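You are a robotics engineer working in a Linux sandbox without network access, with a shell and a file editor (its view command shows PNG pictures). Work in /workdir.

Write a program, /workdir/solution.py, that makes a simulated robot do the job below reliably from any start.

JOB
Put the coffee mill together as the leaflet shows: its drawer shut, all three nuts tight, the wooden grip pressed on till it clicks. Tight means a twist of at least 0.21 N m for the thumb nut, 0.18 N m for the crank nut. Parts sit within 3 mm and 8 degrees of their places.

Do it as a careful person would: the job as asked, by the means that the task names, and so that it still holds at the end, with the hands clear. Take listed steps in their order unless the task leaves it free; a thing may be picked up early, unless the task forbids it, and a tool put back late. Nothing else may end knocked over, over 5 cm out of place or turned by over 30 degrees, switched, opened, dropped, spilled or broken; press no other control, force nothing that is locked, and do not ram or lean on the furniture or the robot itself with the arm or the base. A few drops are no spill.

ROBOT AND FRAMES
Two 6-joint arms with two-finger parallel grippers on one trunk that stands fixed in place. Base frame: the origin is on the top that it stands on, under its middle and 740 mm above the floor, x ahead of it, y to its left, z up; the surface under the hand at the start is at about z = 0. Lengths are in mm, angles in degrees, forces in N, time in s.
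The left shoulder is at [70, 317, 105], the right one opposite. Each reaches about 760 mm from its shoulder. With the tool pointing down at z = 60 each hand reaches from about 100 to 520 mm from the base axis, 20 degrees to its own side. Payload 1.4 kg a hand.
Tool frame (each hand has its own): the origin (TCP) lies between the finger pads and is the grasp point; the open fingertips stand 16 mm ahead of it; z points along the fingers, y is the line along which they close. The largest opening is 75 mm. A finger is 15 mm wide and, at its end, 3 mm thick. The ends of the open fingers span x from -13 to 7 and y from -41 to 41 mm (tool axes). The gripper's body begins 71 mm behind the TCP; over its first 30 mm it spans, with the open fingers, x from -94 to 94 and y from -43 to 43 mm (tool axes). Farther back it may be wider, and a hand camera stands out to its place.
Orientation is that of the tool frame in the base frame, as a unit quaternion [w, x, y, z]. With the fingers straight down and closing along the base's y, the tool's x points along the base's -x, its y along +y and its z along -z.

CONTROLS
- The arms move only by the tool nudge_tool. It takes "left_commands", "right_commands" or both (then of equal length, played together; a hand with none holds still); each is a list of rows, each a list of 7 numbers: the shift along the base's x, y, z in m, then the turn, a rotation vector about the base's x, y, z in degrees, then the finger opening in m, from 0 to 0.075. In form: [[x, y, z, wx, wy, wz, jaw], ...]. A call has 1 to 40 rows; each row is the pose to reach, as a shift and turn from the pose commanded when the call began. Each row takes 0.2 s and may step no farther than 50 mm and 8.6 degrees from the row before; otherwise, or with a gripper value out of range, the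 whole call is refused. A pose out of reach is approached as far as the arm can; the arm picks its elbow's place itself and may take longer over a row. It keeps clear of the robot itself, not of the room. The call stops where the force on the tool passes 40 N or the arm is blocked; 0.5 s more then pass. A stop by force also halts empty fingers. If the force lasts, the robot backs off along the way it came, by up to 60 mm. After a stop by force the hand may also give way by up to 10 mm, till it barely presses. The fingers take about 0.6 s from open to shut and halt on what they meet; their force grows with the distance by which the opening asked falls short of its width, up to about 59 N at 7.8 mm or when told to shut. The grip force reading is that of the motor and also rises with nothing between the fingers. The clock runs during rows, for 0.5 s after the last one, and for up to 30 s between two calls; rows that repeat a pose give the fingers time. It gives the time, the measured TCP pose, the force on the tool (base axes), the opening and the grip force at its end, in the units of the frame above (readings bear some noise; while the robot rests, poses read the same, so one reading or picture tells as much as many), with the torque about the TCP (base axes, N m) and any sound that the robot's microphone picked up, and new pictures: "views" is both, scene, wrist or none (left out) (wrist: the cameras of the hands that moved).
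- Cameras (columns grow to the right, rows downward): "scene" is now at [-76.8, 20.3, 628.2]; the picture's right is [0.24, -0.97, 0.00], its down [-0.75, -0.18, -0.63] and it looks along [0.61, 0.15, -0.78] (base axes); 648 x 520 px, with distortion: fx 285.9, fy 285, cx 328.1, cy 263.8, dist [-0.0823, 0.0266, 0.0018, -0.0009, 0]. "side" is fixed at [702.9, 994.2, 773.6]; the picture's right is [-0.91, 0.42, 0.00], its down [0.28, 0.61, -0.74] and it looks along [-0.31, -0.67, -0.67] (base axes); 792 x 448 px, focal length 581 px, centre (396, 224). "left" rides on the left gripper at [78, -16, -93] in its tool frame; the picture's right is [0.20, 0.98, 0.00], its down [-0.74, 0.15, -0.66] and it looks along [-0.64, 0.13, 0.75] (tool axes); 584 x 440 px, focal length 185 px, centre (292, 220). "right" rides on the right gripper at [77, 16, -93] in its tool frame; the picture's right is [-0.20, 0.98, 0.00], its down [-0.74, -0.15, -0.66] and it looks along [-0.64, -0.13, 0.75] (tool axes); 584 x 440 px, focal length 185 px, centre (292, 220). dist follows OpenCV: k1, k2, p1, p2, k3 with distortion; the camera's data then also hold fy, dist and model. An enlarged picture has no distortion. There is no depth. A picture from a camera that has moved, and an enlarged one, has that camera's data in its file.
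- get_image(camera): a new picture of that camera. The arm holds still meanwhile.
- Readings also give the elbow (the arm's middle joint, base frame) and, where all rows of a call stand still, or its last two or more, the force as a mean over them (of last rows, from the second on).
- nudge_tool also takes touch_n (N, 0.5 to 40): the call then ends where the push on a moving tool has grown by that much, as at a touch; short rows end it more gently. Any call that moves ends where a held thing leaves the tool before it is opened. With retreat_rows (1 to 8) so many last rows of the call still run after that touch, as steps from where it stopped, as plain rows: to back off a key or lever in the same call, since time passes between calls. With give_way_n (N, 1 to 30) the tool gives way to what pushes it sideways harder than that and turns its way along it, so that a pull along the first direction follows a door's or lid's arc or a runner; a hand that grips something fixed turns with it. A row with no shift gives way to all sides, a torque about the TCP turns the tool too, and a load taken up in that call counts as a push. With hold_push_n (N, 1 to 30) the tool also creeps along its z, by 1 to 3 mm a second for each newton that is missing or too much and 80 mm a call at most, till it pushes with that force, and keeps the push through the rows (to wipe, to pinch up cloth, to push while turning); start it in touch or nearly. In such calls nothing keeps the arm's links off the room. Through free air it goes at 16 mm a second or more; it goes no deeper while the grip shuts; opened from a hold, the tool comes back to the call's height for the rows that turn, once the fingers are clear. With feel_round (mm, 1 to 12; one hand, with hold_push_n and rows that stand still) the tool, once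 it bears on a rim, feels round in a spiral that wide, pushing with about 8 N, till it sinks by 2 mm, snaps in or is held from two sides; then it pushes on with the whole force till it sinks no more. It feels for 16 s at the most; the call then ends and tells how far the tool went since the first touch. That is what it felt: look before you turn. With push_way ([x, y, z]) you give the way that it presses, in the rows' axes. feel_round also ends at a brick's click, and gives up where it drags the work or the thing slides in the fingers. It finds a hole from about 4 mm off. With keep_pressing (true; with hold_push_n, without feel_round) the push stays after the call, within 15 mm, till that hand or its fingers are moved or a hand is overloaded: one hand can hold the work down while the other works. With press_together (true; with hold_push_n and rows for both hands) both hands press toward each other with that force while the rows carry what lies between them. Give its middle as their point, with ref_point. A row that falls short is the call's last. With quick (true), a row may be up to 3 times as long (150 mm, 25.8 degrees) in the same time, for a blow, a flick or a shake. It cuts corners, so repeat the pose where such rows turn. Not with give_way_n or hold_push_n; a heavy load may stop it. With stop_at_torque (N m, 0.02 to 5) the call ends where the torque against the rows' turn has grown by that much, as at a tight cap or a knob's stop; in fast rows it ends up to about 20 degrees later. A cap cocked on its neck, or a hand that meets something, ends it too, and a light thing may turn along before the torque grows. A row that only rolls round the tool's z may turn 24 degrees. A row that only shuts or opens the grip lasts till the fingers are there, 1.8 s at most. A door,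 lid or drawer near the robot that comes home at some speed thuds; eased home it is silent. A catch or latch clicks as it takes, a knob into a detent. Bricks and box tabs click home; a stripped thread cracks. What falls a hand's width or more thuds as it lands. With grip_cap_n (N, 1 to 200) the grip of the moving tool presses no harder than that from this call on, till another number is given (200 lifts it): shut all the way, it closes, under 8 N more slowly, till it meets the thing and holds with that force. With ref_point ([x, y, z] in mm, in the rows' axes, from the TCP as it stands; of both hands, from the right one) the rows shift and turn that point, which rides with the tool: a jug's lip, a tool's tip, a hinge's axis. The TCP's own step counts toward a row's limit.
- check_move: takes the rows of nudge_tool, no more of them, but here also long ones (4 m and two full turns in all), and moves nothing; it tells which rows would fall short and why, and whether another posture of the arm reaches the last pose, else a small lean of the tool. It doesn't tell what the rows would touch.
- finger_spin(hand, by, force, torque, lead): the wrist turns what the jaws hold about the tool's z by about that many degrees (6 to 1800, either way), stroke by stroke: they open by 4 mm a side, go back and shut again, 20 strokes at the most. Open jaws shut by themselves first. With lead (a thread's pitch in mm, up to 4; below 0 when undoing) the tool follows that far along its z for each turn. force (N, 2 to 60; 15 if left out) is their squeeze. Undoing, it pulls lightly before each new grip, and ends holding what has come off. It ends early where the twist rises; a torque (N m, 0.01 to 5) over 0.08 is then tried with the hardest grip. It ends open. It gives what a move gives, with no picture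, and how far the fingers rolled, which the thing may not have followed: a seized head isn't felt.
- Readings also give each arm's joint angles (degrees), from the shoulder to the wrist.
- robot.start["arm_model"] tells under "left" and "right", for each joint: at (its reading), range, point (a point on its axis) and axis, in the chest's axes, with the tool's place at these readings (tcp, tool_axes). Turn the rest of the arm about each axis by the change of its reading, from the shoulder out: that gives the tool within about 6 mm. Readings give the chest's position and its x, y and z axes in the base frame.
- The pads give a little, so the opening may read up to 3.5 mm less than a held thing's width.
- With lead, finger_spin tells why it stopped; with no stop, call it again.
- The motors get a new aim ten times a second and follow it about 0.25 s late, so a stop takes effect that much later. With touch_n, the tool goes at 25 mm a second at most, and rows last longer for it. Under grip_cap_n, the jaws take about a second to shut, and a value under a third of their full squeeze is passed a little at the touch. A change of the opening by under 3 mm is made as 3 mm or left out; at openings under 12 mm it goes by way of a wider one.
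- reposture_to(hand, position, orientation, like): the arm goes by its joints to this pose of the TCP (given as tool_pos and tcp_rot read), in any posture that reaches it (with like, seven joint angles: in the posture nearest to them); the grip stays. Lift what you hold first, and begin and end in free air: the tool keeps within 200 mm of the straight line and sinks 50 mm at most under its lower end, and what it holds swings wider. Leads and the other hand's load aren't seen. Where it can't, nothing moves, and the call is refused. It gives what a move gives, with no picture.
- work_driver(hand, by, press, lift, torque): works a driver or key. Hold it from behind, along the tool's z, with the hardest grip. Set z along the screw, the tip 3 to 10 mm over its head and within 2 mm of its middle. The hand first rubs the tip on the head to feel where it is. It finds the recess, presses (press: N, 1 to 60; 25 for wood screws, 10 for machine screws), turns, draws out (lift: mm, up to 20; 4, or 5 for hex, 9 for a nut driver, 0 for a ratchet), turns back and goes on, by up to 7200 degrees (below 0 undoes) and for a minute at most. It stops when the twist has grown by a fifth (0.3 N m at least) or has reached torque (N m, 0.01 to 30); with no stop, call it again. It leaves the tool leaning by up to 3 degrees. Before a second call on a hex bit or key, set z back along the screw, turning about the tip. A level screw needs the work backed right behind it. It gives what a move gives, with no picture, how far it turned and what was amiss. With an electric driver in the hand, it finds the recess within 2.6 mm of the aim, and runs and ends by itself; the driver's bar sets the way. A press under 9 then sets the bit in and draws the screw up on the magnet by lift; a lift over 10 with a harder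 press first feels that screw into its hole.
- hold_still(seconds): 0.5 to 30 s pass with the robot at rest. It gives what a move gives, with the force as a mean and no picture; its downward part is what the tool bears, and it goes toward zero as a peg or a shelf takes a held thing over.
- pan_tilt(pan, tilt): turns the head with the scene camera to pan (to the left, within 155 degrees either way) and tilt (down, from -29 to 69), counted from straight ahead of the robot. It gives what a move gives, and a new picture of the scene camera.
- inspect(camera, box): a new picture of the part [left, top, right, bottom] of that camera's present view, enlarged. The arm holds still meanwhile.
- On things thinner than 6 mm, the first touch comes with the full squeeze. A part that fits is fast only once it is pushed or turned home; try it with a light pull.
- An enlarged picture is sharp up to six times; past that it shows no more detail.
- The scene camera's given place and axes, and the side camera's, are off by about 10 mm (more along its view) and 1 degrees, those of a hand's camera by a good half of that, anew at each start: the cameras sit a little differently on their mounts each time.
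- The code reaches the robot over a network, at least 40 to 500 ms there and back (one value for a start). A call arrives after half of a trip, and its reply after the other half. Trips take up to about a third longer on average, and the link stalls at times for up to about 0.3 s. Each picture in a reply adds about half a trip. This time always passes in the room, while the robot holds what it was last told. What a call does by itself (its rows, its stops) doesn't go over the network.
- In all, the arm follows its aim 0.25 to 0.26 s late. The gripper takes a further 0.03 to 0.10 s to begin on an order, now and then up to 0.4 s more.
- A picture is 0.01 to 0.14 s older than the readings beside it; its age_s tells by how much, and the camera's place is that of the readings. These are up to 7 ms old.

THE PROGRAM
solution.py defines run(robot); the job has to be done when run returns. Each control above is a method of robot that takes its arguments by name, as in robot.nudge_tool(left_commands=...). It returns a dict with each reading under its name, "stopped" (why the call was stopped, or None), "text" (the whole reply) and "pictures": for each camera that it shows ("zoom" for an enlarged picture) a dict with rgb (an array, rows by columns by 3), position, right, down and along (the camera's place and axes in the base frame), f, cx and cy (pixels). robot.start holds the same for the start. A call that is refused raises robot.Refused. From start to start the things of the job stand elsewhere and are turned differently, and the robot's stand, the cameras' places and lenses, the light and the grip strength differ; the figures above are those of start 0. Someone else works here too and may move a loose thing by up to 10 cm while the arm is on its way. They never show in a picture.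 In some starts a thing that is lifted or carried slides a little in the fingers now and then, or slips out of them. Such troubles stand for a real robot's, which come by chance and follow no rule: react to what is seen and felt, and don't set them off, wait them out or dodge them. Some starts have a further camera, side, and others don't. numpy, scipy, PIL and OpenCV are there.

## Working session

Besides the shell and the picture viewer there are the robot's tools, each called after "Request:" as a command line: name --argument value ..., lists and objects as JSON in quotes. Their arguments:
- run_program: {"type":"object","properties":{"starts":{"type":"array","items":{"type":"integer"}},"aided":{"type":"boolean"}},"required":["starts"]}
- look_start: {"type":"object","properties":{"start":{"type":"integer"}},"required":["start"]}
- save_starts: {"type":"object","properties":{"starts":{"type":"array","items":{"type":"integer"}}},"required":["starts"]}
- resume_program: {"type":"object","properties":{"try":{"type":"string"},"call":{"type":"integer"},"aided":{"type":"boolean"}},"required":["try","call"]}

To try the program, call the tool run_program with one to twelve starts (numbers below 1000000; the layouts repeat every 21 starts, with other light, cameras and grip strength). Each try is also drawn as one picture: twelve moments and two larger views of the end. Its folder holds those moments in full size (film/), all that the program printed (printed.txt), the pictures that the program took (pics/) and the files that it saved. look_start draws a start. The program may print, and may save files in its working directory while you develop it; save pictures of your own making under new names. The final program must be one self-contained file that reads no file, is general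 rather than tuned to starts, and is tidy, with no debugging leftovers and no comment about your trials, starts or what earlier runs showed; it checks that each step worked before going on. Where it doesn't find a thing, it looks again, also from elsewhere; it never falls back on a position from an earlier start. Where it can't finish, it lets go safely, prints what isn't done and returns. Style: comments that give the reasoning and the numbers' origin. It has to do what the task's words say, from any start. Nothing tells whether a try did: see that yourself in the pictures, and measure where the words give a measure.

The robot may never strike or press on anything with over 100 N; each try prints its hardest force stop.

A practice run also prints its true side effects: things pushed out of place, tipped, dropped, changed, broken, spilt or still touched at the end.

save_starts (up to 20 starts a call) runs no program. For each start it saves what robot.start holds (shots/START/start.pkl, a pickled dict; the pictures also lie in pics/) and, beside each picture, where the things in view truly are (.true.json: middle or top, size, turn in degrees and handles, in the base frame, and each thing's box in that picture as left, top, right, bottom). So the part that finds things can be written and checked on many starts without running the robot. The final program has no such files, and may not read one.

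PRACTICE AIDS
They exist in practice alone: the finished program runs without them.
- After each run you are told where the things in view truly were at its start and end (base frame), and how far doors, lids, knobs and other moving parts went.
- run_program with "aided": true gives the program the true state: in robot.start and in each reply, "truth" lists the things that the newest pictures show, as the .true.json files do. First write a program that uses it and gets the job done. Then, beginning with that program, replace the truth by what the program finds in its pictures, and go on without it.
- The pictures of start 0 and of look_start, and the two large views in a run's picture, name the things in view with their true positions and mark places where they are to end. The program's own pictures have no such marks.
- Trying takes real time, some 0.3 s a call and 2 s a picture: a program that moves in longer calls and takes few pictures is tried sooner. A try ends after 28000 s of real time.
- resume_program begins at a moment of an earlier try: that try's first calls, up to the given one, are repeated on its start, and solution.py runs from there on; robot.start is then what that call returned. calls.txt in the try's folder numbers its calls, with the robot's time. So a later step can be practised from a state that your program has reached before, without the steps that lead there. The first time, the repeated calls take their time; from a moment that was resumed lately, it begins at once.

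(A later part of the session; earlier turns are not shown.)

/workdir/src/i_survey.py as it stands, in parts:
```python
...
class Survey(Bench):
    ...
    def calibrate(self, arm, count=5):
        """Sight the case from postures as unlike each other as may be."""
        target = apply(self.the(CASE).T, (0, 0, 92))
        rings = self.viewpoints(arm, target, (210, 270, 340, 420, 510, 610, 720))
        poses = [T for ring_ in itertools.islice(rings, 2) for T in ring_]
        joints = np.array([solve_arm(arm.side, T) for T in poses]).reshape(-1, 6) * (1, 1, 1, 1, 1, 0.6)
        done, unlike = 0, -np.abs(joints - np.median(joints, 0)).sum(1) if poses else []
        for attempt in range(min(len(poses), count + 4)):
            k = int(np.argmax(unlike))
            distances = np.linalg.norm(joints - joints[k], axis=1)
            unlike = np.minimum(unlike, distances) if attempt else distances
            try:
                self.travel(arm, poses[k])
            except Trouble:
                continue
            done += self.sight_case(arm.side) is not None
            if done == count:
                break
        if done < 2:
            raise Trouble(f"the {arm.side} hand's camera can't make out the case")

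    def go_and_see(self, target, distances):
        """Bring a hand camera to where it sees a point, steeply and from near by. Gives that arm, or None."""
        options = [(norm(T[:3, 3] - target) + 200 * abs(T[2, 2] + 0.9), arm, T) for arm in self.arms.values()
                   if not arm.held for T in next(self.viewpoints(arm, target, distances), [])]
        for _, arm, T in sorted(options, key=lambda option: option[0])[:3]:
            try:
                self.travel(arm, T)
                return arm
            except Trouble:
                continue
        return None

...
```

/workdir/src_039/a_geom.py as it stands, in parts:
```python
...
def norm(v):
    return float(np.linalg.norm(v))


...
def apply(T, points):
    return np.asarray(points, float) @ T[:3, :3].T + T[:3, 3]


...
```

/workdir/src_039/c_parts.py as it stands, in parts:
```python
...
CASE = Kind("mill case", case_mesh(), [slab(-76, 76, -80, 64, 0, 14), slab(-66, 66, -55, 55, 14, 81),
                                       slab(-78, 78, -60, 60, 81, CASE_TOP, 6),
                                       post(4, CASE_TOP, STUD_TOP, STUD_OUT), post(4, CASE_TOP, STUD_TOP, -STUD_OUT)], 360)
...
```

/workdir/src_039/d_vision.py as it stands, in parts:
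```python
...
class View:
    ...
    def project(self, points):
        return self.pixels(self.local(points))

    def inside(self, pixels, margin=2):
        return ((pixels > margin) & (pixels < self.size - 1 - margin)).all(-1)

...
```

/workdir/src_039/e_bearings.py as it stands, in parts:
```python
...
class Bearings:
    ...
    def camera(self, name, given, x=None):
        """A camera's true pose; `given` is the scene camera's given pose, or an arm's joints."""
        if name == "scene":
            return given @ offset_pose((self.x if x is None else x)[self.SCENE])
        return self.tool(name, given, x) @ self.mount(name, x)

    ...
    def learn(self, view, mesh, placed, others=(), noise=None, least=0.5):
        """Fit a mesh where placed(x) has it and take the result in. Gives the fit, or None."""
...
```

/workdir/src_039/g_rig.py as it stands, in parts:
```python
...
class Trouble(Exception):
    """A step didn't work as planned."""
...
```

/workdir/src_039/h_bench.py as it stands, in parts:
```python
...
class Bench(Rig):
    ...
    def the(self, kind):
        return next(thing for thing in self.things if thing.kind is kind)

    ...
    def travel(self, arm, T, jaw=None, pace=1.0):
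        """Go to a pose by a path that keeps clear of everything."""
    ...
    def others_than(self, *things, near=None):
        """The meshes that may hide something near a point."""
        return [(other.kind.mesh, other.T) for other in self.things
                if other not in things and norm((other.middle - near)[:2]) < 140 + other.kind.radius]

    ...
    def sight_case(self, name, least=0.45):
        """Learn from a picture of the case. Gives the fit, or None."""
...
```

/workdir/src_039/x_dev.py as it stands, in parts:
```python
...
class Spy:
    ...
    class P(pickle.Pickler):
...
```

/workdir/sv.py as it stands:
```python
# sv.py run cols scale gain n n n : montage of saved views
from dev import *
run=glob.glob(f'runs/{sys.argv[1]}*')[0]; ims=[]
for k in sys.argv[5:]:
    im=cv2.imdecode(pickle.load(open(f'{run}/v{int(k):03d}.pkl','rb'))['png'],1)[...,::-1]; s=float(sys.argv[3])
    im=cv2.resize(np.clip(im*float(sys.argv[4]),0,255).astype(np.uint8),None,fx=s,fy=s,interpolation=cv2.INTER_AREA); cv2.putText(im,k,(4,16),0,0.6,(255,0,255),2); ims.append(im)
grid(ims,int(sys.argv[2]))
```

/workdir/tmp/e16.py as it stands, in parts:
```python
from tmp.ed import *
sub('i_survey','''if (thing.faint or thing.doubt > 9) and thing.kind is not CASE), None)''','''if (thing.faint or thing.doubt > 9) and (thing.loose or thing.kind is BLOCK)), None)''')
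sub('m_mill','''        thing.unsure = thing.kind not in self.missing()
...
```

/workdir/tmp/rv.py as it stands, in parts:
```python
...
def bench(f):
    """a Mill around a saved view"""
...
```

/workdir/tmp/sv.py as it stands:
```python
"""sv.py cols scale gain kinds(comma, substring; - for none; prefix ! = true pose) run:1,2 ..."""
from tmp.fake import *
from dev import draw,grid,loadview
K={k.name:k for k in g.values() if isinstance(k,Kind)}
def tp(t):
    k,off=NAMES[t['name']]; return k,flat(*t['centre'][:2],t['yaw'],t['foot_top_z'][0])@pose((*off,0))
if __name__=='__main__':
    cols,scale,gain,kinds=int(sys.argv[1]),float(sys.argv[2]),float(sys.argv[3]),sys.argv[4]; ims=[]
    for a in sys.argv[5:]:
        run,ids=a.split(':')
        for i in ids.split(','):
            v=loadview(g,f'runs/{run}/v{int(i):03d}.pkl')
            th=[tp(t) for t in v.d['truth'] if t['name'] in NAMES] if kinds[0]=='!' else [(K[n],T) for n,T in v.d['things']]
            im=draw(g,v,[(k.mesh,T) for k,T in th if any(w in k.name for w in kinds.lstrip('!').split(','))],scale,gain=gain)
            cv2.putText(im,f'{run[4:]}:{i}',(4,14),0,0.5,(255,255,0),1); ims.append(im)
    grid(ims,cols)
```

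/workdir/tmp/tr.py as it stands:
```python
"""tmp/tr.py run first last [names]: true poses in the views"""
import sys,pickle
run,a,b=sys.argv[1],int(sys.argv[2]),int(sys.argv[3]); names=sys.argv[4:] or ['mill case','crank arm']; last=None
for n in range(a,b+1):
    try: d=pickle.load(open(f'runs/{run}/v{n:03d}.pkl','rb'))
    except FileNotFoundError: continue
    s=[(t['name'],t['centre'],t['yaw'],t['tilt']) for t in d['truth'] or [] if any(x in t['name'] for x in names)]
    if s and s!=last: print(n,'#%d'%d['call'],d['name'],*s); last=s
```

View /workdir/tmp/a.png

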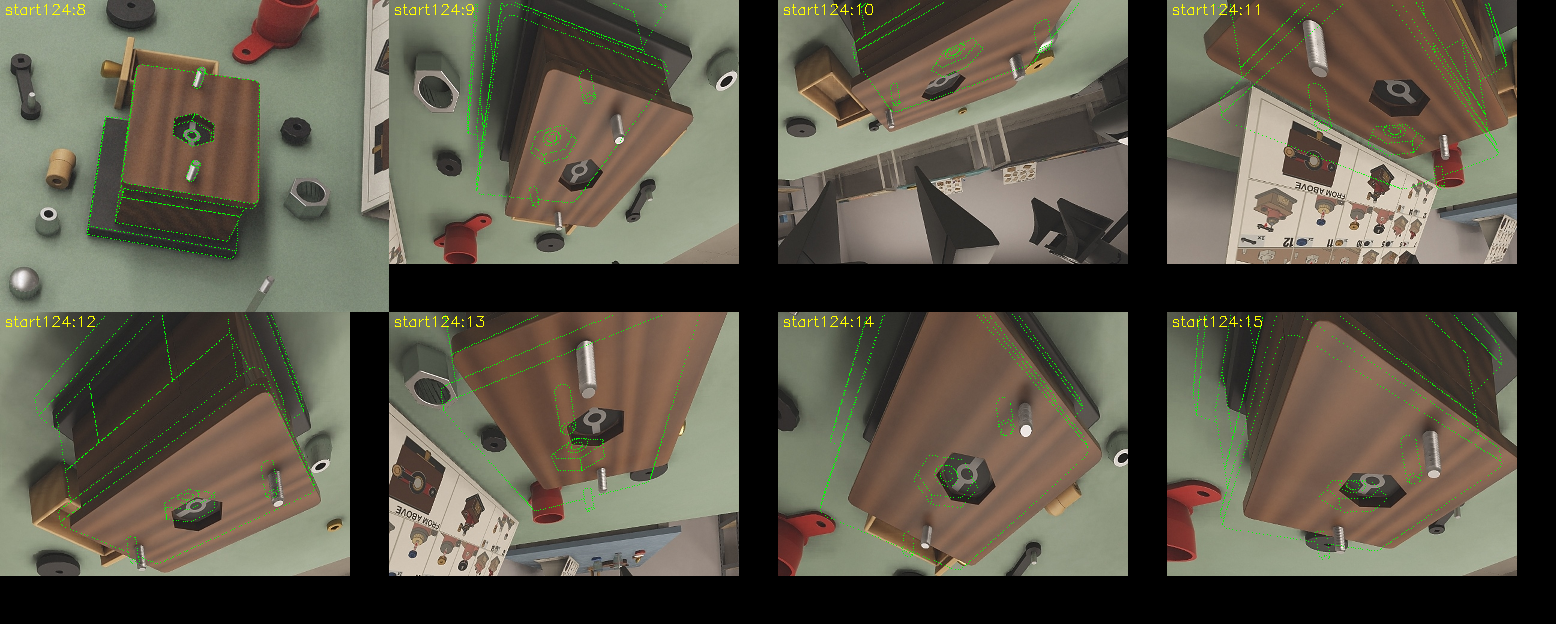

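```bash
cd /workdir && cat src/e_bearings.py; sed -n '/^def locate/,$p' src/d_vision.py; grep -n "^def \|^class \|    def " src/d_vision.py
```

```text
# --------------------------------------------------------------------------------------
# Calibration. The readings come from the motors, and the cameras sit a little off their
# given places. One Kalman filter learns all of that from pictures of the case and fingers.
# --------------------------------------------------------------------------------------

def gravity_torques(side, q):
    """Rough torques (N m) of the arm's own weight; the joints bend in proportion."""
    shoulder, elbow, wrist, cross, T = arm_points(side, q)
    places = np.array([(shoulder + elbow) / 2, (elbow + wrist) / 2, (wrist + cross) / 2, apply(T, (-40, 0, -100))])
    weights = vec(1.2, 0.9, 0.45, 0.9) * 9.81e-3
    pitch_axis = rz(q[0])[:, 1]
    joints = ((shoulder, pitch_axis), (elbow, pitch_axis), (wrist, pitch_axis), (cross, T[:3, :3] @ along(-q[5])), (cross, T[:3, 2]))
    torques = np.zeros(6)
    for k, (point, axis) in enumerate(joints):
        moment = weights[min(k, 3):] @ (places[min(k, 3):] - point)
        torques[k + 1] = moment[0] * axis[1] - moment[1] * axis[0]
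    return torques


def offset_pose(six):
    return pose(six[:3], rot(six[3:]))


def difference(A, B, pivot):
    """The step (shift, turn about the pivot) that takes B to A."""
    M = A @ inv(B)
    return np.r_[apply(M, pivot) - pivot, rotvec(M)]


class Viewpoint:
    """A camera's pose, with the readings from which it follows."""

    def __init__(self, name, given, bearings):
        self.name, self.given, self.camera = name, given, bearings.camera(name, given)


class Bearings:
    """The filter's state: for each arm 6 joint offsets, 6 sags and 6 numbers of its camera's
    mount; 6 for the scene camera; and the case's x, y and yaw, which serves as the landmark."""

    ARM = {"left": 0, "right": 18}
    SCENE, PLACE = np.arange(36, 42), np.arange(42, 45)

    def __init__(self, mounts):
        self.mounts = mounts
        # The spreads are those that the robot's description gives. The sag (degrees per N m)
        # shows in the wrist's small motors; 0.45 was measured on its pitch.
        mean = np.r_[np.zeros(6), 0, 0, 0, 0.45, 0.35, 0, np.zeros(6)]
        arm = np.r_[1.2, 1.0, 1.0, 1.3, 1.8, 3.0, 0, 0.08, 0.1, 0.1, 0.25, 0.2, 4, 4, 9, 0.4, 0.4, 0.4]
        self.x = np.r_[mean, mean, np.zeros(9)]
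        self.P = np.diag(np.r_[arm, arm, 8, 8, 16, 0.8, 0.8, 0.8, 0, 0, 0] ** 2)

    def bend(self, side, q, x=None):
        own = (self.x if x is None else x)[self.ARM[side]:]
        return own[:6] + own[6:12] * gravity_torques(side, q)

    def tool(self, side, q, x=None):
        """Where the tool truly is when the joints read q."""
        return forward(side, q + self.bend(side, q, x))

    def reading_for(self, side, true_q):
        return true_q - self.bend(side, true_q - self.bend(side, true_q))

    def mount(self, side, x=None):
        first = self.ARM[side] + 12
        return self.mounts[side] @ offset_pose((self.x if x is None else x)[first:first + 6])

    def camera(self, name, given, x=None):
        """A camera's true pose; `given` is the scene camera's given pose, or an arm's joints."""
        if name == "scene":
            return given @ offset_pose((self.x if x is None else x)[self.SCENE])
        return self.tool(name, given, x) @ self.mount(name, x)

    def case(self, x=None):
        return flat(*(self.x if x is None else x)[self.PLACE])

    def forget_case(self, T, shift, turn):
        """The case has moved, to about T."""
        self.x[self.PLACE] = T[0, 3], T[1, 3], yaw_of(T)
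        self.P[self.PLACE], self.P[:, self.PLACE] = 0, 0
        self.loosen_case(shift, turn)

    def loosen_case(self, shift, turn):
        self.P[self.PLACE, self.PLACE] += vec(shift, shift, turn) ** 2

    def seeming(self, view, placed, pivot):
        """Where a thing at placed(x) should seem to be in this view, and how that changes with x."""
        def seems(x):
            return view.camera @ inv(self.camera(view.name, view.given, x)) @ placed(x)

        T = seems(self.x)
        own = self.SCENE if view.name == "scene" else self.ARM[view.name] + np.arange(18)
        H = np.zeros((6, len(self.x)))
        for k in np.r_[own, self.PLACE]:
            H[:, k] = difference(seems(self.x + 0.01 * np.eye(len(self.x))[k]), T, pivot) / 0.01
        return T, H

    def doubt(self, view, placed, pivot):
        """Covariance of where a thing at placed(x) may seem to be."""
        H = self.seeming(view, placed, pivot)[1]
        return H @ self.P @ H.T + self.jitter(view, pivot)

    @staticmethod
    def jitter(view, pivot):
        """What the filter can't explain: 0.3 mm and 0.1 degrees of the camera's pose in each picture."""
        lever = np.eye(6)
        lever[:3, 3:] = np.cross(np.eye(3), pivot - view.camera[:3, 3]).T * np.pi / 180
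        return lever @ spread(0.3, 0.1) @ lever.T

    def learn(self, view, mesh, placed, others=(), noise=None, least=0.5):
        """Fit a mesh where placed(x) has it and take the result in. Gives the fit, or None."""
        pivot = apply(placed(self.x), mesh.points.mean(0))
        noise = self.jitter(view, pivot) if noise is None else noise
        before = self.x.copy()
        for round_ in range(3):
            T, H = self.seeming(view, placed, pivot)
            S = H @ self.P @ H.T + noise
            if round_ == 0:
                fit = locate(view, mesh, T, S, pivot, others, tries=4, restarts=24)
            else:
                fit = refine([view], mesh, T, S, pivot, others)
            if fit.cover < least or fit.count < 60 or fit.strain > 7:
                self.x = before
                return None
            gain = self.P @ H.T @ np.linalg.inv(S)
            self.x = self.x + gain @ fit.step
            # A long step isn't linear, so it is taken again from where it led.
            if norm(fit.step[:3]) * norm(fit.step[3:]) < 4:
                break
        self.P = self.P - gain @ (S - fit.covariance) @ gain.T
        return fit
def locate(view, mesh, T0, prior, pivot=None, others=(), turns=(0,), tries=2, more_views=(), restarts=0):
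    """Find a mesh near T0: slide its outline over the picture as far as the prior allows, at
    each of the turns about its own axis, then refine the best places from coarse to fine.
    Restarts shake the best fit loose from where it may have caught on the wrong edges."""
    pivot = apply(T0, mesh.points.mean(0)) if pivot is None else pivot
    starts = []
    for turn in turns:
        T = T0 @ pose(R=rz(turn))
        points, directions = edge_points(mesh, *outline(view, mesh, T, others, 200))
        if len(points) < 12:
            continue
        rows = motion_rows(view, apply(T, points), pivot)
        G = rows.mean(0)
        scatter = G @ prior @ G.T + np.eye(2) * 0.01
        reach = min(3 * math.sqrt(np.linalg.eigvalsh(scatter)[1]) + 3, 300)
        gain = prior @ G.T @ np.linalg.inv(scatter)
        # What a shift can't mend: how far the outline may still be warped, in pixels.
        rest = prior - gain @ G @ prior
        warp = math.sqrt(np.einsum("nki,ij,nkj->", rows, rest, rows) / len(rows))
        # The outline is tried nearer and farther too, along the way it warps most.
        root = np.linalg.cholesky(rest + 1e-9 * np.eye(6))
        worst = root @ np.linalg.svd(rows.reshape(-1, 6) @ root, full_matrices=False)[2][0]
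        for share in (0,) if warp < 2 else (0, -1.2, 1.2) if warp < 6 else (0, -0.7, 0.7, -1.4, 1.4, -2.1, 2.1):
            at, normals = drawn_at(view, stepped(T, share * worst, pivot), points, directions)
            seen = view.inside(at)
            if seen.sum() >= 12:
                shrink = 4 if warp > 6 else 2 if warp > 2 or reach > 60 and np.ptp(at, axis=0).max() > 70 else 1
                starts += [(score * (1 - 0.02 * share ** 2), T, share * worst + gain @ shift, warp)
                           for score, shift in best_shifts(view, at[seen], normals[seen], reach, shrink, tries)]
    starts.sort(key=lambda start: -start[0])
    fits = [refine([view, *more_views], mesh, T, prior, pivot, others, step,
                   [r for r in (24, 16, 11) if r < 2 * warp] + [7, 5, 3.5, 2.5, 2])
            for score, T, step, warp in starts[:tries] if score > 0.6 * starts[0][0]]
    best = max(fits, key=Fit.merit, default=Fit(T0))
    dice = np.random.default_rng(0)
    for attempt in range(restarts if fits else 0):
        # Two starts that end at one well covered place are enough.
        if best.cover > 0.6 and sum(fit.cover > best.cover - 0.03 for fit in fits) >= 2:
            break
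        origin = stepped(best.T, np.r_[-best.step[:3], 0, 0, 0], pivot)
        origin = stepped(origin, np.r_[0, 0, 0, -best.step[3:]], pivot)
        shake = np.linalg.cholesky(prior) @ dice.normal(0, 0.25 + 0.25 * (attempt % 3), 6)
        # The outline's middle stays where it was found; only its warp changes.
        fits.append(refine([view, *more_views], mesh, origin, prior, pivot, others, best.step + shake - gain @ G @ shake,
                           [r for r in (32, 24, 16, 16, 11, 11) if r < 3 * warp] + [7, 7, 5, 3.5, 2.5, 2], 200))
        best = max(fits, key=Fit.merit)
    return best
7:class View:
10:    def __init__(self, picture, camera=None):
21:    def local(self, points):
24:    def pixels(self, local):
27:    def project(self, points):
30:    def inside(self, pixels, margin=2):
33:    def rays(self, pixels):
37:    def on_level(self, pixels, z):
42:    def sample(self, pixels, image=None):
51:    def blurred(self, scale):
56:    def grain(self, shrink):
68:def camera_pose(picture):
73:def hidden(local_points, solids, tolerance=0.6):
91:def solids_in(view, mesh, T, others):
96:def outline(view, mesh, T, others=(), count=350):
120:def patches(view, mesh, T, others=(), count=200):
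133:def edge_points(mesh, edge, share):
139:def drawn_at(view, T, points, directions):
147:def nearest_edges(view, at, normals, reach):
165:def best_shifts(view, at, normals, reach, shrink, count=1):
184:def spread(shift, turn, axes=None):
190:def stepped(T, step, pivot):
195:def motion_rows(view, world, pivot):
204:class Fit:
207:    def __init__(self, T, cover=0.0, count=0, covariance=None, step=None, strain=0.0):
212:    def p(self):
215:    def merit(self):
219:def refine(views, mesh, T0, prior, pivot, others=(), step=None, reaches=(7, 5, 3.5, 2.5, 2), count=350):
253:def locate(view, mesh, T0, prior, pivot=None, others=(), turns=(0,), tries=2, more_views=(), restarts=0):
```

```bash
cd /workdir && for r in runs/03[89]_* runs/042_*; do echo -n "${r#runs/} "; sed -n '1,/state 1 call\|TROUBLE/p' $r/log.txt | grep "sight_case.*\(left\|right\)" | sed -E 's/.*(l)eft => |.*(r)ight => /\1\2/; s/fit\(0(\.[0-9]+) n[0-9]+ s([0-9.]+).*/\1/; s/None /-/' | tr '\n' ' '; echo; done
cat > tmp/c1.py <<'E'
from tmp.rv import *
import time
run='runs/042_start124/'
b0,v0=bench(run+'v009.pkl')
for i in range(9,18):
    b,v=bench(run+'v%03d.pkl'%i); b.bearings.x=b0.bearings.x.copy(); b.bearings.P=b0.bearings.P.copy()
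    v.camera=b.bearings.camera(v.name,v.given)
    case=b.the(CASE); t=time.time()
    fit=b.bearings.learn(v,CASE.mesh,b.bearings.case,b.others_than(case,near=case.middle),least=0)
    print(i,fit and (round(fit.cover,2),fit.count,round(fit.strain,1),fit.step),norm(v.camera[:3,3]-case.middle).round(),v.inside(v.project(apply(case.T,CASE.mesh.points))).mean().round(2),round(time.time()-t,1))
E
./py tmp/c1.py
```

```text
038_start64 l.74 l.82 l.69 l.87 l.82 r.72 r.79 r.71 r.75 r.75 
038_start65 l.72 l.61 l.74 l.78 l.72 r.68 r.79 r.81 r.65 r.70 
038_start67 l.72 l.82 l.52 l.74 l.72 r.62 r.74 r.48 r.66 r.77 
038_start68 r.68 r.76 r.76 r.70 r.65 l.80 l.75 l.83 l.69 l.72 
038_start69 r.57 r.83 r.66 r.60 r.75 l.78 l.81 l.78 l.64 l.80 
038_start70 l.79 l.82 l.76 l.83 l.68 r.88 r.69 r.57 r.71 r.67 
038_start71 l.71 l.81 l.73 l.76 l.77 r.71 r.80 r.76 r.75 r.69 
038_start73 l.80 l.80 l.84 l.78 l.83 r.62 r.62 r.70 r.75 r.62 
038_start76 l.75 l.77 l.77 l.72 l.76 r.85 r.73 
038_start78 r.73 r.74 r.81 r.80 r.85 l.86 l.88 
038_start80 l.79 l.82 l.72 l.78 l.68 r.51 r.52 r.69 r.71 r.57 
038_start84 l.79 l.75 l.77 l.81 r.66 r.66 r.63 r.65 r.61 
039_start100 l.78 l.78 l.72 l.69 l.81 r.81 r.79 r.81 r.87 r.80 
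039_start101 l.76 l.78 l.70 l.73 l.80 r.83 r.75 r.74 r.82 r.70 
039_start102 r.70 r.80 r.79 r.75 r.80 l.62 l.78 l.56 l.69 l.64 
039_start103 r.74 r.80 r.72 r.61 r.77 l.76 l.84 l.80 l.80 l.77 
039_start105 l.84 l.79 l.78 l.84 l.79 r.69 r.68 r.67 r.68 r.62 
039_start86 l.72 l.80 l.72 l.78 l.80 r.64 r.81 r.70 r.63 r.63 
039_start87 l.78 l.72 l.79 l.81 l.72 r.69 r.77 r.74 r.78 r.84 
039_start93 l.78 l.70 l.85 l.82 l.68 r.81 r.70 r.70 r.77 r.67 
039_start96 l.64 l.54 l.71 l.56 l.67 r.63 r.79 r.63 r.70 r.75 
039_start97 l.83 l.86 l.81 l.85 l.83 r.81 r.75 
039_start98 r- r.76 r.78 r.74 r.74 r.81 l.77 l.86 l.77 l.78 l.74 
039_start99 r.68 r.67 r.84 r.80 r.80 l.80 l.78 
042_start106 l.71 l.78 l.70 l.84 l.83 r.74 r.67 r.74 r.70 r.73 
042_start108 l.83 l.75 l.82 l.84 l.73 r.79 r.71 r.77 r.67 r.78 
042_start110 r.70 r.77 r.76 r.77 r.70 l.78 l.85 l.75 l.75 l.75 
042_start111 r.76 r.78 r.78 r.79 r.79 l.77 l.84 l.77 l.77 l.79 
042_start113 l.66 l.77 l.73 l.71 l.73 r.73 r.81 r.79 r.76 r.75 
042_start115 l.73 l.70 l.78 l.70 l.75 r.64 r.59 r.60 r.69 
042_start116 l.82 l.75 l.78 l.73 l.82 r.86 r.76 r.80 r.88 r.77 
042_start117 l.63 l.52 l.75 l.57 l.59 r.71 r.80 r.69 r.68 r.67 
042_start118 l.75 l.73 l.78 l.70 l.78 r.63 r.75 r.62 r.65 
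042_start120 r.70 r.76 r.86 r.81 r.79 l.81 l.82 
042_start121 l.79 l.75 l.80 l.80 l.79 r.81 r.78 r.78 r.85 r.75 
042_start124 r- r.48 r- r- r- r- r- r- r- Traceback (most recent call last):
  File "/workdir/tmp/c1.py", line 10, in <module>
    print(i,fit and (round(fit.cover,2),fit.count,round(fit.strain,1),fit.step),norm(v.camera[:3,3]-case.middle).round(),v.inside(v.project(apply(case.T,CASE.mesh.points))).mean().round(2),round(time.time()-t,1))
                                                                                ^^^^^^^^^^^^^^^^^^^^^^^^^^^^^^^^^^^^^^
AttributeError: 'float' object has no attribute 'round'
```

```bash
cd /workdir && sed -i 's/norm(v.camera\[:3,3\]-case.middle).round()/round(norm(v.camera[:3,3]-case.middle))/' tmp/c1.py && ./py tmp/c1.py; sed -n '/^def refine/,/^def locate/p' src/d_vision.py; sed -n '/^class Fit/,/^def refine/p' src/d_vision.py; sed -n '/    def look(/,$p' src/g_rig.py
```

```text
9 (0.28, 461, 0.5, array([-0.26,  0.05,  0.28,  0.43, -0.03,  0.28])) 297 0.98 0.5
10 (0.48, 308, 0.3, array([ 0.74, -0.34,  0.01, -0.01,  0.14,  0.17])) 245 0.92 0.4
11 (0.57, 230, 0.6, array([-0.21,  0.8 , -1.12, -0.01,  0.66,  0.3 ])) 244 0.95 0.1
12 (0.23, 374, 0.4, array([ 0.24,  0.34, -0.6 ,  0.13, -0.13,  0.01])) 303 0.95 0.5
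13 (0.84, 195, 0.3, array([ 0.04,  1.35, -1.84,  0.01,  0.09,  0.09])) 243 0.92 0.1
14 (0.73, 318, 0.3, array([-0.09,  0.85, -1.44,  0.01,  0.03,  0.13])) 260 0.94 0.1
15 (0.18, 231, 0.9, array([-0.61, -0.53,  0.85, -0.71, -0.01,  0.21])) 242 0.92 0.4
16 (0.7, 288, 0.3, array([ 0.6 ,  1.41, -1.24, -0.01,  0.07,  0.13])) 302 0.77 0.1
17 (0.27, 325, 0.1, array([ 0.18,  0.18, -0.71,  0.02,  0.12,  0.13])) 260 0.93 0.4
def refine(views, mesh, T0, prior, pivot, others=(), step=None, reaches=(7, 5, 3.5, 2.5, 2), count=350):
    """Gauss-Newton on the distances between the drawn and the seen edges, held toward T0 by the prior."""
    step = np.zeros(6) if step is None else step.copy()
    stiffness = np.linalg.inv(prior)
    fit = Fit(T0)
    for round_, reach in enumerate(reaches):
        T = stepped(T0, step, pivot)
        if round_ in (0, len(reaches) - 3):
            marks = [edge_points(mesh, *outline(view, mesh, T, others, count)) for view in views]
        rows, misses, clears = [], [], []
        for view, (points, directions) in zip(views, marks):
            if len(points):
                at, normals = drawn_at(view, T, points, directions)
                miss, clear = nearest_edges(view, at, normals, reach)
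                rows.append(np.einsum("nk,nkj->nj", normals, motion_rows(view, apply(T, points), pivot + step[:3])))
                misses.append(miss)
                clears.append(clear)
        if sum(map(len, misses)) < 12:
            return Fit(T)
        J, miss, clear = np.vstack(rows), np.concatenate(misses), np.concatenate(clears)
        change = np.zeros(6)
        for _ in range(4):
            left = miss - J @ change
            # Neighbouring points err alike, so all of them together count as 60 of 0.5 px each.
            weight = clear / (1 + (left / (0.3 * reach)) ** 2) ** 2 * min(1, 60 / len(miss)) / max(0.5, reach / 8) ** 2
            information = J.T @ (J * weight[:, None]) + stiffness
            change = np.linalg.solve(information, J.T @ (weight * miss) - stiffness @ step)
        step += change
        cover = float(np.mean(clear * np.exp(-0.5 * ((miss - J @ change) / 1.2) ** 2)))
        fit = Fit(stepped(T0, step, pivot), cover, len(miss), np.linalg.inv(information), step,
                  float(np.sqrt(step @ stiffness @ step)))
    return fit


def locate(view, mesh, T0, prior, pivot=None, others=(), turns=(0,), tries=2, more_views=(), restarts=0):
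class Fit:
    """A fitted pose: its covariance, and the share of the outline that lies on real edges."""

    def __init__(self, T, cover=0.0, count=0, covariance=None, step=None, strain=0.0):
        self.T, self.cover, self.count, self.covariance = T, cover, count, covariance
        self.step, self.strain = np.zeros(6) if step is None else step, strain

    @property
    def p(self):
        return self.T[:3, 3]

    def merit(self):
        return self.cover - 0.004 * self.strain ** 2


def refine(views, mesh, T0, prior, pivot, others=(), step=None, reaches=(7, 5, 3.5, 2.5, 2), count=350):
    def look(self, name, points=None, around=0.0):
        """A picture, enlarged to show these points with `around` mm to spare."""
        if points is not None:
            points = np.atleast_2d(points)
            points = (points[::len(points) // 200 + 1, None] + around * np.vstack([np.eye(3), -np.eye(3)])).reshape(-1, 3)
        box = [float(v) for v in self.box_around(name, points)]
        picture = self.robot.inspect(camera=name, box=box)["pictures"]["zoom"]
        given = camera_pose(picture) if name == "scene" else self.given(name)
        view = View(picture, self.bearings.camera(name, given))
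        view.name, view.given = name, given
        if name != "scene":
            view.hiders = [finger_mesh(self.arms[name].gap).at(inv(self.bearings.mount(name)))]
        return view

    def renew(self, view):
        """Bring a view's camera pose up to date with the calibration."""
        view.camera = self.bearings.camera(view.name, view.given)
        return view
```

```bash
cd /workdir && cat > tmp/p1.py <<'E'
from tmp.ed import *
cut('i_survey','        done, unlike = 0, -np.abs','    def go_and_see','''        order, unlike = [], -np.abs(joints - np.median(joints, 0)).sum(1) if poses else []
        while len(order) < min(len(poses), count + 4):
            distances = np.linalg.norm(joints - joints[np.argmax(unlike)], axis=1)
            order, unlike = order + [int(np.argmax(unlike))], np.minimum(unlike, distances) if order else distances
        before, done, misses = (self.bearings.x.copy(), self.bearings.P.copy()), set(), 0
        # The first fit starts from farthest off. Caught on the wrong edges, it covers up to half
        # of the outline and spoils all later ones; so it has to be good, and to be borne out.
        for k, least in [(k, least) for least in (0.62, 0.53) for k in order]:
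            if k in done or len(done) == count:
                continue
            try:
                self.travel(arm, poses[k])
            except Trouble:
                continue
            if self.sight_case(arm.side, 0.45 if done else least):
                done.add(k)
            elif done:
                misses += 1
            if misses > 2 * len(done) - 1 > 0:
                self.bearings.x, self.bearings.P, done, misses = before[0].copy(), before[1].copy(), set(), 0
        if len(done) < 2:
            raise Trouble(f"the {arm.side} hand's camera can't make out the case")

''')
E
python3 tmp/p1.py; ./lg 042_start121 "STEP 10" "zzz" | head -70; sed -n '/    def feel_in/,/    def check_seat/p' src/m_mill.py
```

```text
STEP 10 put the hopper on #303 447s cpu 48 real 619
 > take_thing #305 447s cpu 49 hopper way(left lean 45 w57 score 17 extra blk [])
 sight_loose v130 #307 hopper left => fit(0.70 n467 s3.6 [-2.7 0.9 1.2 0.8 0.4 0.5]) 
 sight_held v131 #312 left => fit(0.60 n244 s1.2 [-0.5 0. 0.7 0.5 0.3 -0.5]) 
 sight_held v132 #314 left => fit(0.52 n244 s3.4 [ 0.1 0.3 -2.9 1.3 5.5 -2.5]) 
 sight_case v133 #315 left 0.5 => None 
 > feel_in #316 469s cpu 50 left
 sink #322 False [ -0.7 0.1 106.8] -> [ -0.1 1.9 106.1] short 4.0 F [-0.7, 0.2, 5.1]
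 sink #326 False [ -0.7 1.4 107. ] -> [ -1.2 2.1 106.5] short 4.4 F [-1.0, -0.6, 5.1]
 sink #333 False [ -0.9 0.3 106.6] -> [ -0.5 0.4 106. ] short 3.8 F [-2.0, 0.9, 5.9]
 sink #340 False [ 0.4 3.3 106.3] -> [ 0.4 3.9 105. ] short 2.9 F [1.3, -0.1, 1.6]
 sink #347 False [ 0.1 2.2 106.9] -> [ 0.1 3. 106. ] short 3.9 F [-1.1, -0.2, 4.9]
 sink #355 False [ 0.2 2.9 106.7] -> [ -0.1 3.7 106.2] short 4.1 F [-4.2, 1.3, 2.9]
 sink #360 False [ -0.5 -3.5 111.7] -> [ -0.4 -0.1 107.3] short 1.2 F [0.8, -0.7, 0.3]
 sink #365 False [ -1.1 2. 111.2] -> [ -1.1 3.2 107.1] short 1.0 F [0.8, -1.2, 1.6]
 sink #371 False [ 0.8 0.7 107.1] -> [ 0.9 2.9 106.4] short 4.2 F [1.2, 0.2, 3.0]
 sink #375 False [ -1.9 -1.8 111.4] -> [ -0.9 0.7 108.4] short 2.3 F [1.1, -0.2, 0.3]
 sink #379 False [ -0.7 4.1 111.7] -> [ -0. 8. 109.] short 2.9 F [1.8, -0.6, 0.8]
 sink #385 False [ 1.4 3.4 106.8] -> [ 1.4 4.1 105.7] short 3.6 F [1.5, -0.8, 0.6]
 sink #389 False [ 1.3 -3.7 112. ] -> [ 2.2 -0.4 109. ] short 2.9 F [-0.1, 0.7, 0.0]
 sink #395 False [ -1.5 2.9 106.9] -> [ -1.8 3.6 106.5] short 4.4 F [-2.8, -2.4, 4.1]
 sink #400 False [ 2. 1.4 106.8] -> [ 1.7 1.7 106.3] short 4.1 F [0.4, 0.3, 3.7]
 sink #405 False [ -1. 3. 107.] -> [ -1. 3.6 106.5] short 4.3 F [1.3, -1.5, 3.0]
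 sink #408 False [ -0.9 -4.7 111.5] -> [ 0.7 -1.3 109. ] short 2.8 F [2.6, 0.1, 0.6]
 sink #414 False [ -1.6 3.5 111.7] -> [ -2.9 6.5 109.5] short 3.3 F [1.5, -2.4, 2.2]
 TROUBLE #415 616s the hopper doesn't go on ['fit', 'put_on', 'w', 'feel_in']
 sight_held v137 #421 left => fit(0.51 n244 s1.0 [-0. -0.1 -0.3 0.8 2.7 -0.4]) 
 sight_case v138 #422 left 0.5 => None 
 sight_case v139 #423 left 0.5 => None 
 sight_case v140 #424 left 0.6 => None 
 > feel_in #425 621s cpu 53 left
 sink #429 False [ -0. 0.5 112.5] -> [ 1.1 -0.6 108. ] short 2.0 F [0.6, 0.7, 0.1]
 sink #433 False [ 0.4 -1.6 106.7] -> [ 0.3 0. 106.2] short 4.2 F [0.9, -0.3, 2.4]
 sink #439 False [ -0.2 1.2 111.6] -> [ 0.1 3.8 109.5] short 3.4 F [2.5, -1.5, 0.9]
 sink #443 False [ -0.3 -0.1 107.3] -> [ -0.3 1.7 105.6] short 3.0 F [-0.1, -0.8, 2.1]
 sink #449 False [ 0.6 -0.2 106.8] -> [ 0.9 1.1 105.7] short 3.2 F [-1.3, 1.2, 4.4]
 sink #456 False [ -0.7 2.9 113.1] -> [ -0.2 2.6 107.7] short 1.2 F [-2.6, 1.4, 4.5]
 sink #460 False [ -1.8 -0.2 112.5] -> [ -1.2 1.9 109.2] short 2.6 F [2.4, -0.1, 0.9]
 sink #465 False [ 3. 2.6 106.1] -> [ 1.4 3. 105.1] short 2.5 F [0.8, -0.4, 1.9]
 sink #471 False [ 0.7 -1.2 106.7] -> [ 0.3 -0.3 106.2] short 3.5 F [0.2, 0.2, 1.9]
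 sink #475 False [ -0.2 -1. 107.5] -> [ -0.8 0.8 106. ] short 3.4 F [-2.4, -1.2, 1.4]
 sink #483 False [ 2.4 -1. 106.8] -> [ 0.7 -0.1 105.8] short 3.2 F [-0.3, -0.4, 2.9]
 sink #487 False [ -1.5 1.9 112.6] -> [ -1.1 3.1 108.8] short 2.2 F [-0.6, 0.3, 0.7]
 sink #491 False [ 0.6 3.8 112.1] -> [ 0.6 6.5 109.6] short 3.0 F [-3.6, 2.0, -4.7]
 sink #497 False [ -1. -4.6 112.1] -> [ 1.1 -2.5 109. ] short 2.4 F [0.5, 1.0, 0.1]
 sink #503 False [ 2.4 -1.5 113.9] -> [ 2.8 -2.4 108.9] short 2.3 F [0.0, 0.8, -0.9]
 sink #509 False [ -0.4 1.1 107.5] -> [ -1.3 2.3 106.4] short 3.6 F [0.9, -1.5, 0.9]
 sink #515 False [ -1.4 5.8 113. ] -> [ -0.5 7.1 109.5] short 2.8 F [1.1, -0.4, 0.5]
 sink #522 False [ 1.5 2. 112.9] -> [ 1.6 2.1 108.4] short 1.8 F [0.5, -1.2, 2.7]
 TROUBLE #523 767s the hopper doesn't go on ['fit', 'put_on', 'w', 'feel_in']
 sight_held v144 #529 left => fit(0.51 n245 s0.5 [ 0. 0.2 -0.1 0.3 0.9 -0.1]) 
 sight_case v145 #530 left 0.5 => None 
 sight_case v146 #531 left 0.5 => None 
 sight_case v147 #532 left 0.6 => None 
 > feel_in #533 772s cpu 55 left
 sink #539 False [ 0.5 -0.7 106.5] -> [ 0.6 1.2 105.5] short 3.4 F [0.3, 0.9, 4.6]
 sink #543 False [ -0.1 -1.3 106.7] -> [ -0.9 1. 105.6] short 3.5 F [-0.6, -1.3, 3.2]
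 sink #548 False [ -0.3 2.1 111.9] -> [ -0.1 5.6 109.2] short 3.1 F [-0.5, 0.1, 1.3]
 sink #554 False [ -0.3 0.5 106.4] -> [ -0.7 2.3 105. ] short 2.7 F [2.0, -1.3, 0.1]
 sink #559 False [ 0.8 -1.4 106.3] -> [ 0.4 -0.5 106. ] short 3.6 F [0.3, -0.1, 1.5]
 sink #566 False [ 0.7 -0.6 106.6] -> [ 1.2 0.6 105.7] short 3.4 F [-0.4, 0.2, 3.6]
 sink #569 False [ 1.2 1.8 112.3] -> [ 2.1 4.9 109.2] short 2.9 F [2.2, -1.4, 1.1]
 sink #573 False [ -1.8 -0.2 112. ] -> [ -1. 0.1 109. ] short 2.7 F [-0.7, 0.0, -1.0]
 sink #579 False [ -0.9 3.2 112.3] -> [ 0.7 5.7 109.6] short 3.3 F [1.2, 1.5, 0.3]
 sink #582 False [ 1.3 -4. 112.6] -> [ 1.4 -2.7 109.2] short 2.6 F [0.9, -0.8, -0.4]
 sink #588 False [ 1.3 0.1 114.4] -> [ 2. -0.7 108.8] short 2.2 F [-0.6, -0.1, -0.4]
 sink #595 False [ 0.5 4.2 112.7] -> [ 0. 3.3 107.9] short 1.3 F [-4.1, 1.1, -0.4]
 sink #599 False [ -2.3 1.8 113.4] -> [ -2.7 3.5 109.2] short 2.5 F [2.1, -0.8, 0.8]
 sink #605 False [ -0.8 -0.6 106.8] -> [ -1.4 0.5 106.5] short 3.9 F [0.1, -1.3, 2.6]
 sink #610 False [ 2.6 -1.7 107.2] -> [ 1.7 -0.8 106. ] short 3.3 F [-0.2, -0.6, 2.2]
    def feel_in(self, arm, P):
        """Lower the held part to where it is let go; P is its pose when seated. The wrist is too soft
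        to slide a part about, so it is dabbed down where the hole most likely is, and each miss rules
        out what lies around. Gives P as it was felt."""
        kind, fitting = arm.held.kind, FITTINGS[arm.held.kind]
        ticks = np.arange(-20, 21) * 0.35
        grid = np.stack(np.meshgrid(ticks, ticks, 0, indexing="ij"), -1)[:, :, 0]
        offsets, higher = grid @ rz(heading(arm.T[:3, 1]) - 90).T, 0.0

        def tool(P, height):
            return shifted(P, (height + higher - fitting.seat) * Z) @ inv(arm.hold)

        def height():
            return arm.held.T[2, 3] - P[2, 3] + fitting.seat - higher

        for gate in fitting.gates:
            # The pads leave less doubt across the fingers than along them.
            belief = (1 + ((grid / (4.5 if kind is SPINDLE else 3, 1.8, 1)) ** 2).sum(2)) ** -3
            floor = max(gate - 7, fitting.release)
            for dab, twist in enumerate(itertools.cycle(fitting.twists if gate == fitting.gates[-1] else (0,))):
                landed = offsets.reshape(-1, 3)[ndimage.gaussian_filter(belief, fitting.capture / 0.7).argmax()]
                aim = shifted(P, landed) @ flat(0, 0, twist)
                if dab or gate == fitting.gates[0]:
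                    # Coming from above, the joints have taken up their play before the last step.
                    arm.line(tool(aim, gate + 8), tool(aim, gate + 3), speed=40, rest=1)
                    self.settle(arm, tool(aim, gate + 3), max(0.5, fitting.capture / 2.5), 3)
                    landed = (arm.held.T - P)[:3, 3] * (1, 1, 0)
                if self.sink(arm, tool(aim, gate - 3)):
                    self.sink(arm, tool(aim, floor))
                self.check_grip(arm)
                if height() < floor + 2.2:
                    break
                if dab == 17:
                    raise Trouble(f"the {kind.name} doesn't go on")
                belief *= 1 - 0.85 * np.exp(-(((offsets - landed) ** 2).sum(2) / fitting.capture ** 2) ** 2)
                higher = min(higher + max(height() - gate, 0), 4)
                arm.line(tool(aim, gate + 5), speed=40)
            P = aim
        if floor > fitting.release:
            self.sink(arm, tool(P, fitting.release), 40)
        # A ring that binds in the fingers' hold runs down once it is let go; lifting it would pull the spindle out.
        if height() > fitting.release + 3 and kind not in (WASHER, CONE, SLEEVE, GRIND_RING, LOCK_RING):
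            raise Trouble(f"the {kind.name} sticks on its way")
        return P

    def rise(self, arm, by):
        arm.trim()
        while by > 5 and slack(arm.side, shifted(arm.aimed, by * Z)) < -3:
            by -= 3
        arm.line(shifted(arm.aimed, max(by, 1) * Z), speed=70, rest=1)

    def put_on(self, kind, find_ways):
        """Fetch a part, put it on and open the fingers. Gives the way in which that was done."""
        way, fitting = self.fetch(kind, find_ways), FITTINGS[kind]
        arm = self.arms[way.side]
        self.travel(arm, shifted(self.bearings.case() @ way.goal, (fitting.hover - fitting.seat) * Z) @ inv(arm.hold))
        arm.trim()
        self.check_hold(arm)
        if not self.find_case(arm.side):
            self.find_case("scene")
        P = self.bearings.case() @ way.goal
        if kind is SPINDLE:
            self.sight_tilt(arm)
        top = self.sight_spindle(arm.side) if kind in (CRANK, CRANK_NUT) else None
        if top is not None:
            P = pose(top + (fitting.seat - SPINDLE_TOP) * Z, P[:3, :3])
        if kind is GRIP:
            self.sight_crank(arm.side)
            P = pose(apply(self.the(CRANK).T, (CRANK_THROW, 0, 10)), P[:3, :3])
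        try:
            P = inv(self.bearings.case()) @ self.feel_in(arm, P)
        except Trouble:
            self.rise(arm, fitting.hover - arm.held.T[2, 3])
            raise
        # A nut rests where its thread begins, and the grip where it begins to bind.
        self.let_go(arm, shifted(P, (fitting.release - fitting.seat) * Z) if kind in (*THREADS, GRIP) else pose(way.goal[:3, 3], P[:3, :3]))
        return way

    def fit(self, kind, find_ways=None):
        """Put on a part that needs no fastening, and see that it has got to its seat."""
        fitting = FITTINGS[kind]
        if not self.seated(kind):
            arm = self.arms[self.put_on(kind, find_ways or (lambda: self.fitting_ways(kind, self.bearings.case()))).side]
            self.rise(arm, fitting.hover - fitting.release)
            self.check_seat(self.seated(kind), arm)

    def check_seat(self, thing, arm):Traceback (most recent call last):
  File "/workdir/./lg", line 13, in <module>
    print(re.sub(r' +',' ',l)[:170])
    ~~~~~^^^^^^^^^^^^^^^^^^^^^^^^^^^
BrokenPipeError: [Errno 32] Broken pipe
```

```bash
cd /workdir && ./lg 042_start121 "STEP 9" "STEP 10" 2>&1| head -20; ./py tmp/sv.py 3 0.8 1.2 "hopper,case" 042_start121:130,131,132,133,134,135,136,137,138 2>&1 | tail -3; ./py tmp/tr.py 042_start121 130 140 hopper case 2>&1 | tail -22
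```

```text
STEP 9 put the sleeve on #280 410s cpu 47 real 561
 > take_thing #282 410s cpu 47 sleeve way(left lean 35 w18 score 13 extra blk [])
 sight_loose v123 #284 sleeve left => fit(0.84 n471 s3.3 [-0.6 -1.3 2.8 -0. -0.2 -6.5]) 
 sight_held v124 #290 left => fit(0.73 n180 s1.1 [ 0.1 0.1 -0.2 -0.2 0.1 0.6]) 
 sight_held v125 #292 left => fit(0.71 n311 s1.4 [ 0.2 -0. -0.1 0.3 -0.2 0.2]) 
 > feel_in #293 432s cpu 48 left
 sight_seated v127 #302 sleeve left 1.0 1.0 2.0 1.0 1.0 2.0 => fit(0.94 n465 s0.5 [-0.1 0.2 0.6 -0.4 -0.1 0.4]) TRUE [ 0.7 0. 115. ] yaw -102 tilt 0
130 #307 left ('mill case', [409.0, 148.0, 55.0], -115.0, 0) ('red hopper', [468.0, 600.0, 29.0], -15.0, 0) ('hopper cover', [589.0, 279.0, 8.0], 129.0, 0)
131 #312 left ('mill case', [409.0, 148.0, 55.0], -115.0, 0) ('red hopper', [462.0, 591.0, 55.0], -15.0, 1) ('hopper cover', [589.0, 279.0, 8.0], 129.0, 0)
132 #314 left ('mill case', [409.0, 148.0, 55.0], -115.0, 0) ('red hopper', [410.0, 149.0, 240.0], -114.0, 7) ('hopper cover', [589.0, 279.0, 8.0], 129.0, 0)
135 #418 scene ('mill case', [409.0, 148.0, 55.0], -115.0, 0) ('red hopper', [419.0, 145.0, 243.0], -112.0, 3) ('hopper cover', [589.0, 279.0, 8.0], 129.0, 0)
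137 #421 left ('mill case', [409.0, 148.0, 55.0], -115.0, 0) ('red hopper', [413.0, 145.0, 242.0], -112.0, 4) ('hopper cover', [589.0, 279.0, 8.0], 129.0, 0)
```

View /workdir/tmp/a.png

```text
The path /workdir/tmp/a.png does not exist. Please provide a valid path.
```

```bash
cd /workdir && ls tmp/*.png a.png 2>&1; grep -n "def grid" -A10 dev.py; ls -la tmp/a.png
```

```text
ls: cannot access 'a.png': No such file or directory
tmp/b.png
tmp/m0.png
tmp/m12.png
tmp/m18.png
tmp/m6.png
20:def grid(ims,cols,out='/workdir/tmp/a.png'):
21-    h=max(i.shape[0] for i in ims); w=max(i.shape[1] for i in ims); rows=(len(ims)+cols-1)//cols
22-    W=np.zeros((rows*h,cols*w,3),np.uint8)
23-    for k,i in enumerate(ims): W[k//cols*h:k//cols*h+i.shape[0],k%cols*w:k%cols*w+i.shape[1]]=i
24-    cv2.imwrite(out,W[...,::-1])
25-def things(t):
26-    out={}
27-    for x in t: out[x['name']+('2' if x['name'] in out else '')]=x
28-    return out
29-CORE=('a_geom','b_mesh','c_parts','d_vision','e_bearings','f_room','g_rig')
30-def loadview(g,f):ls: cannot access 'tmp/a.png': No such file or directory
```

```bash
cd /workdir && cat py; ./py tmp/sv.py 3 0.8 1.2 "hopper,case" 042_start121:130,131,132,133,134,135,136,137,138; echo rc $?; ls tmp/a.png
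```

```text
#!/bin/bash
cd /workdir; rm -f tmp/a.png; PYTHONPATH=$PYTHONPATH:/workdir OMP_NUM_THREADS=1 OPENBLAS_NUM_THREADS=1 exec python3 "$@"
rc 0
tmp/a.png
```

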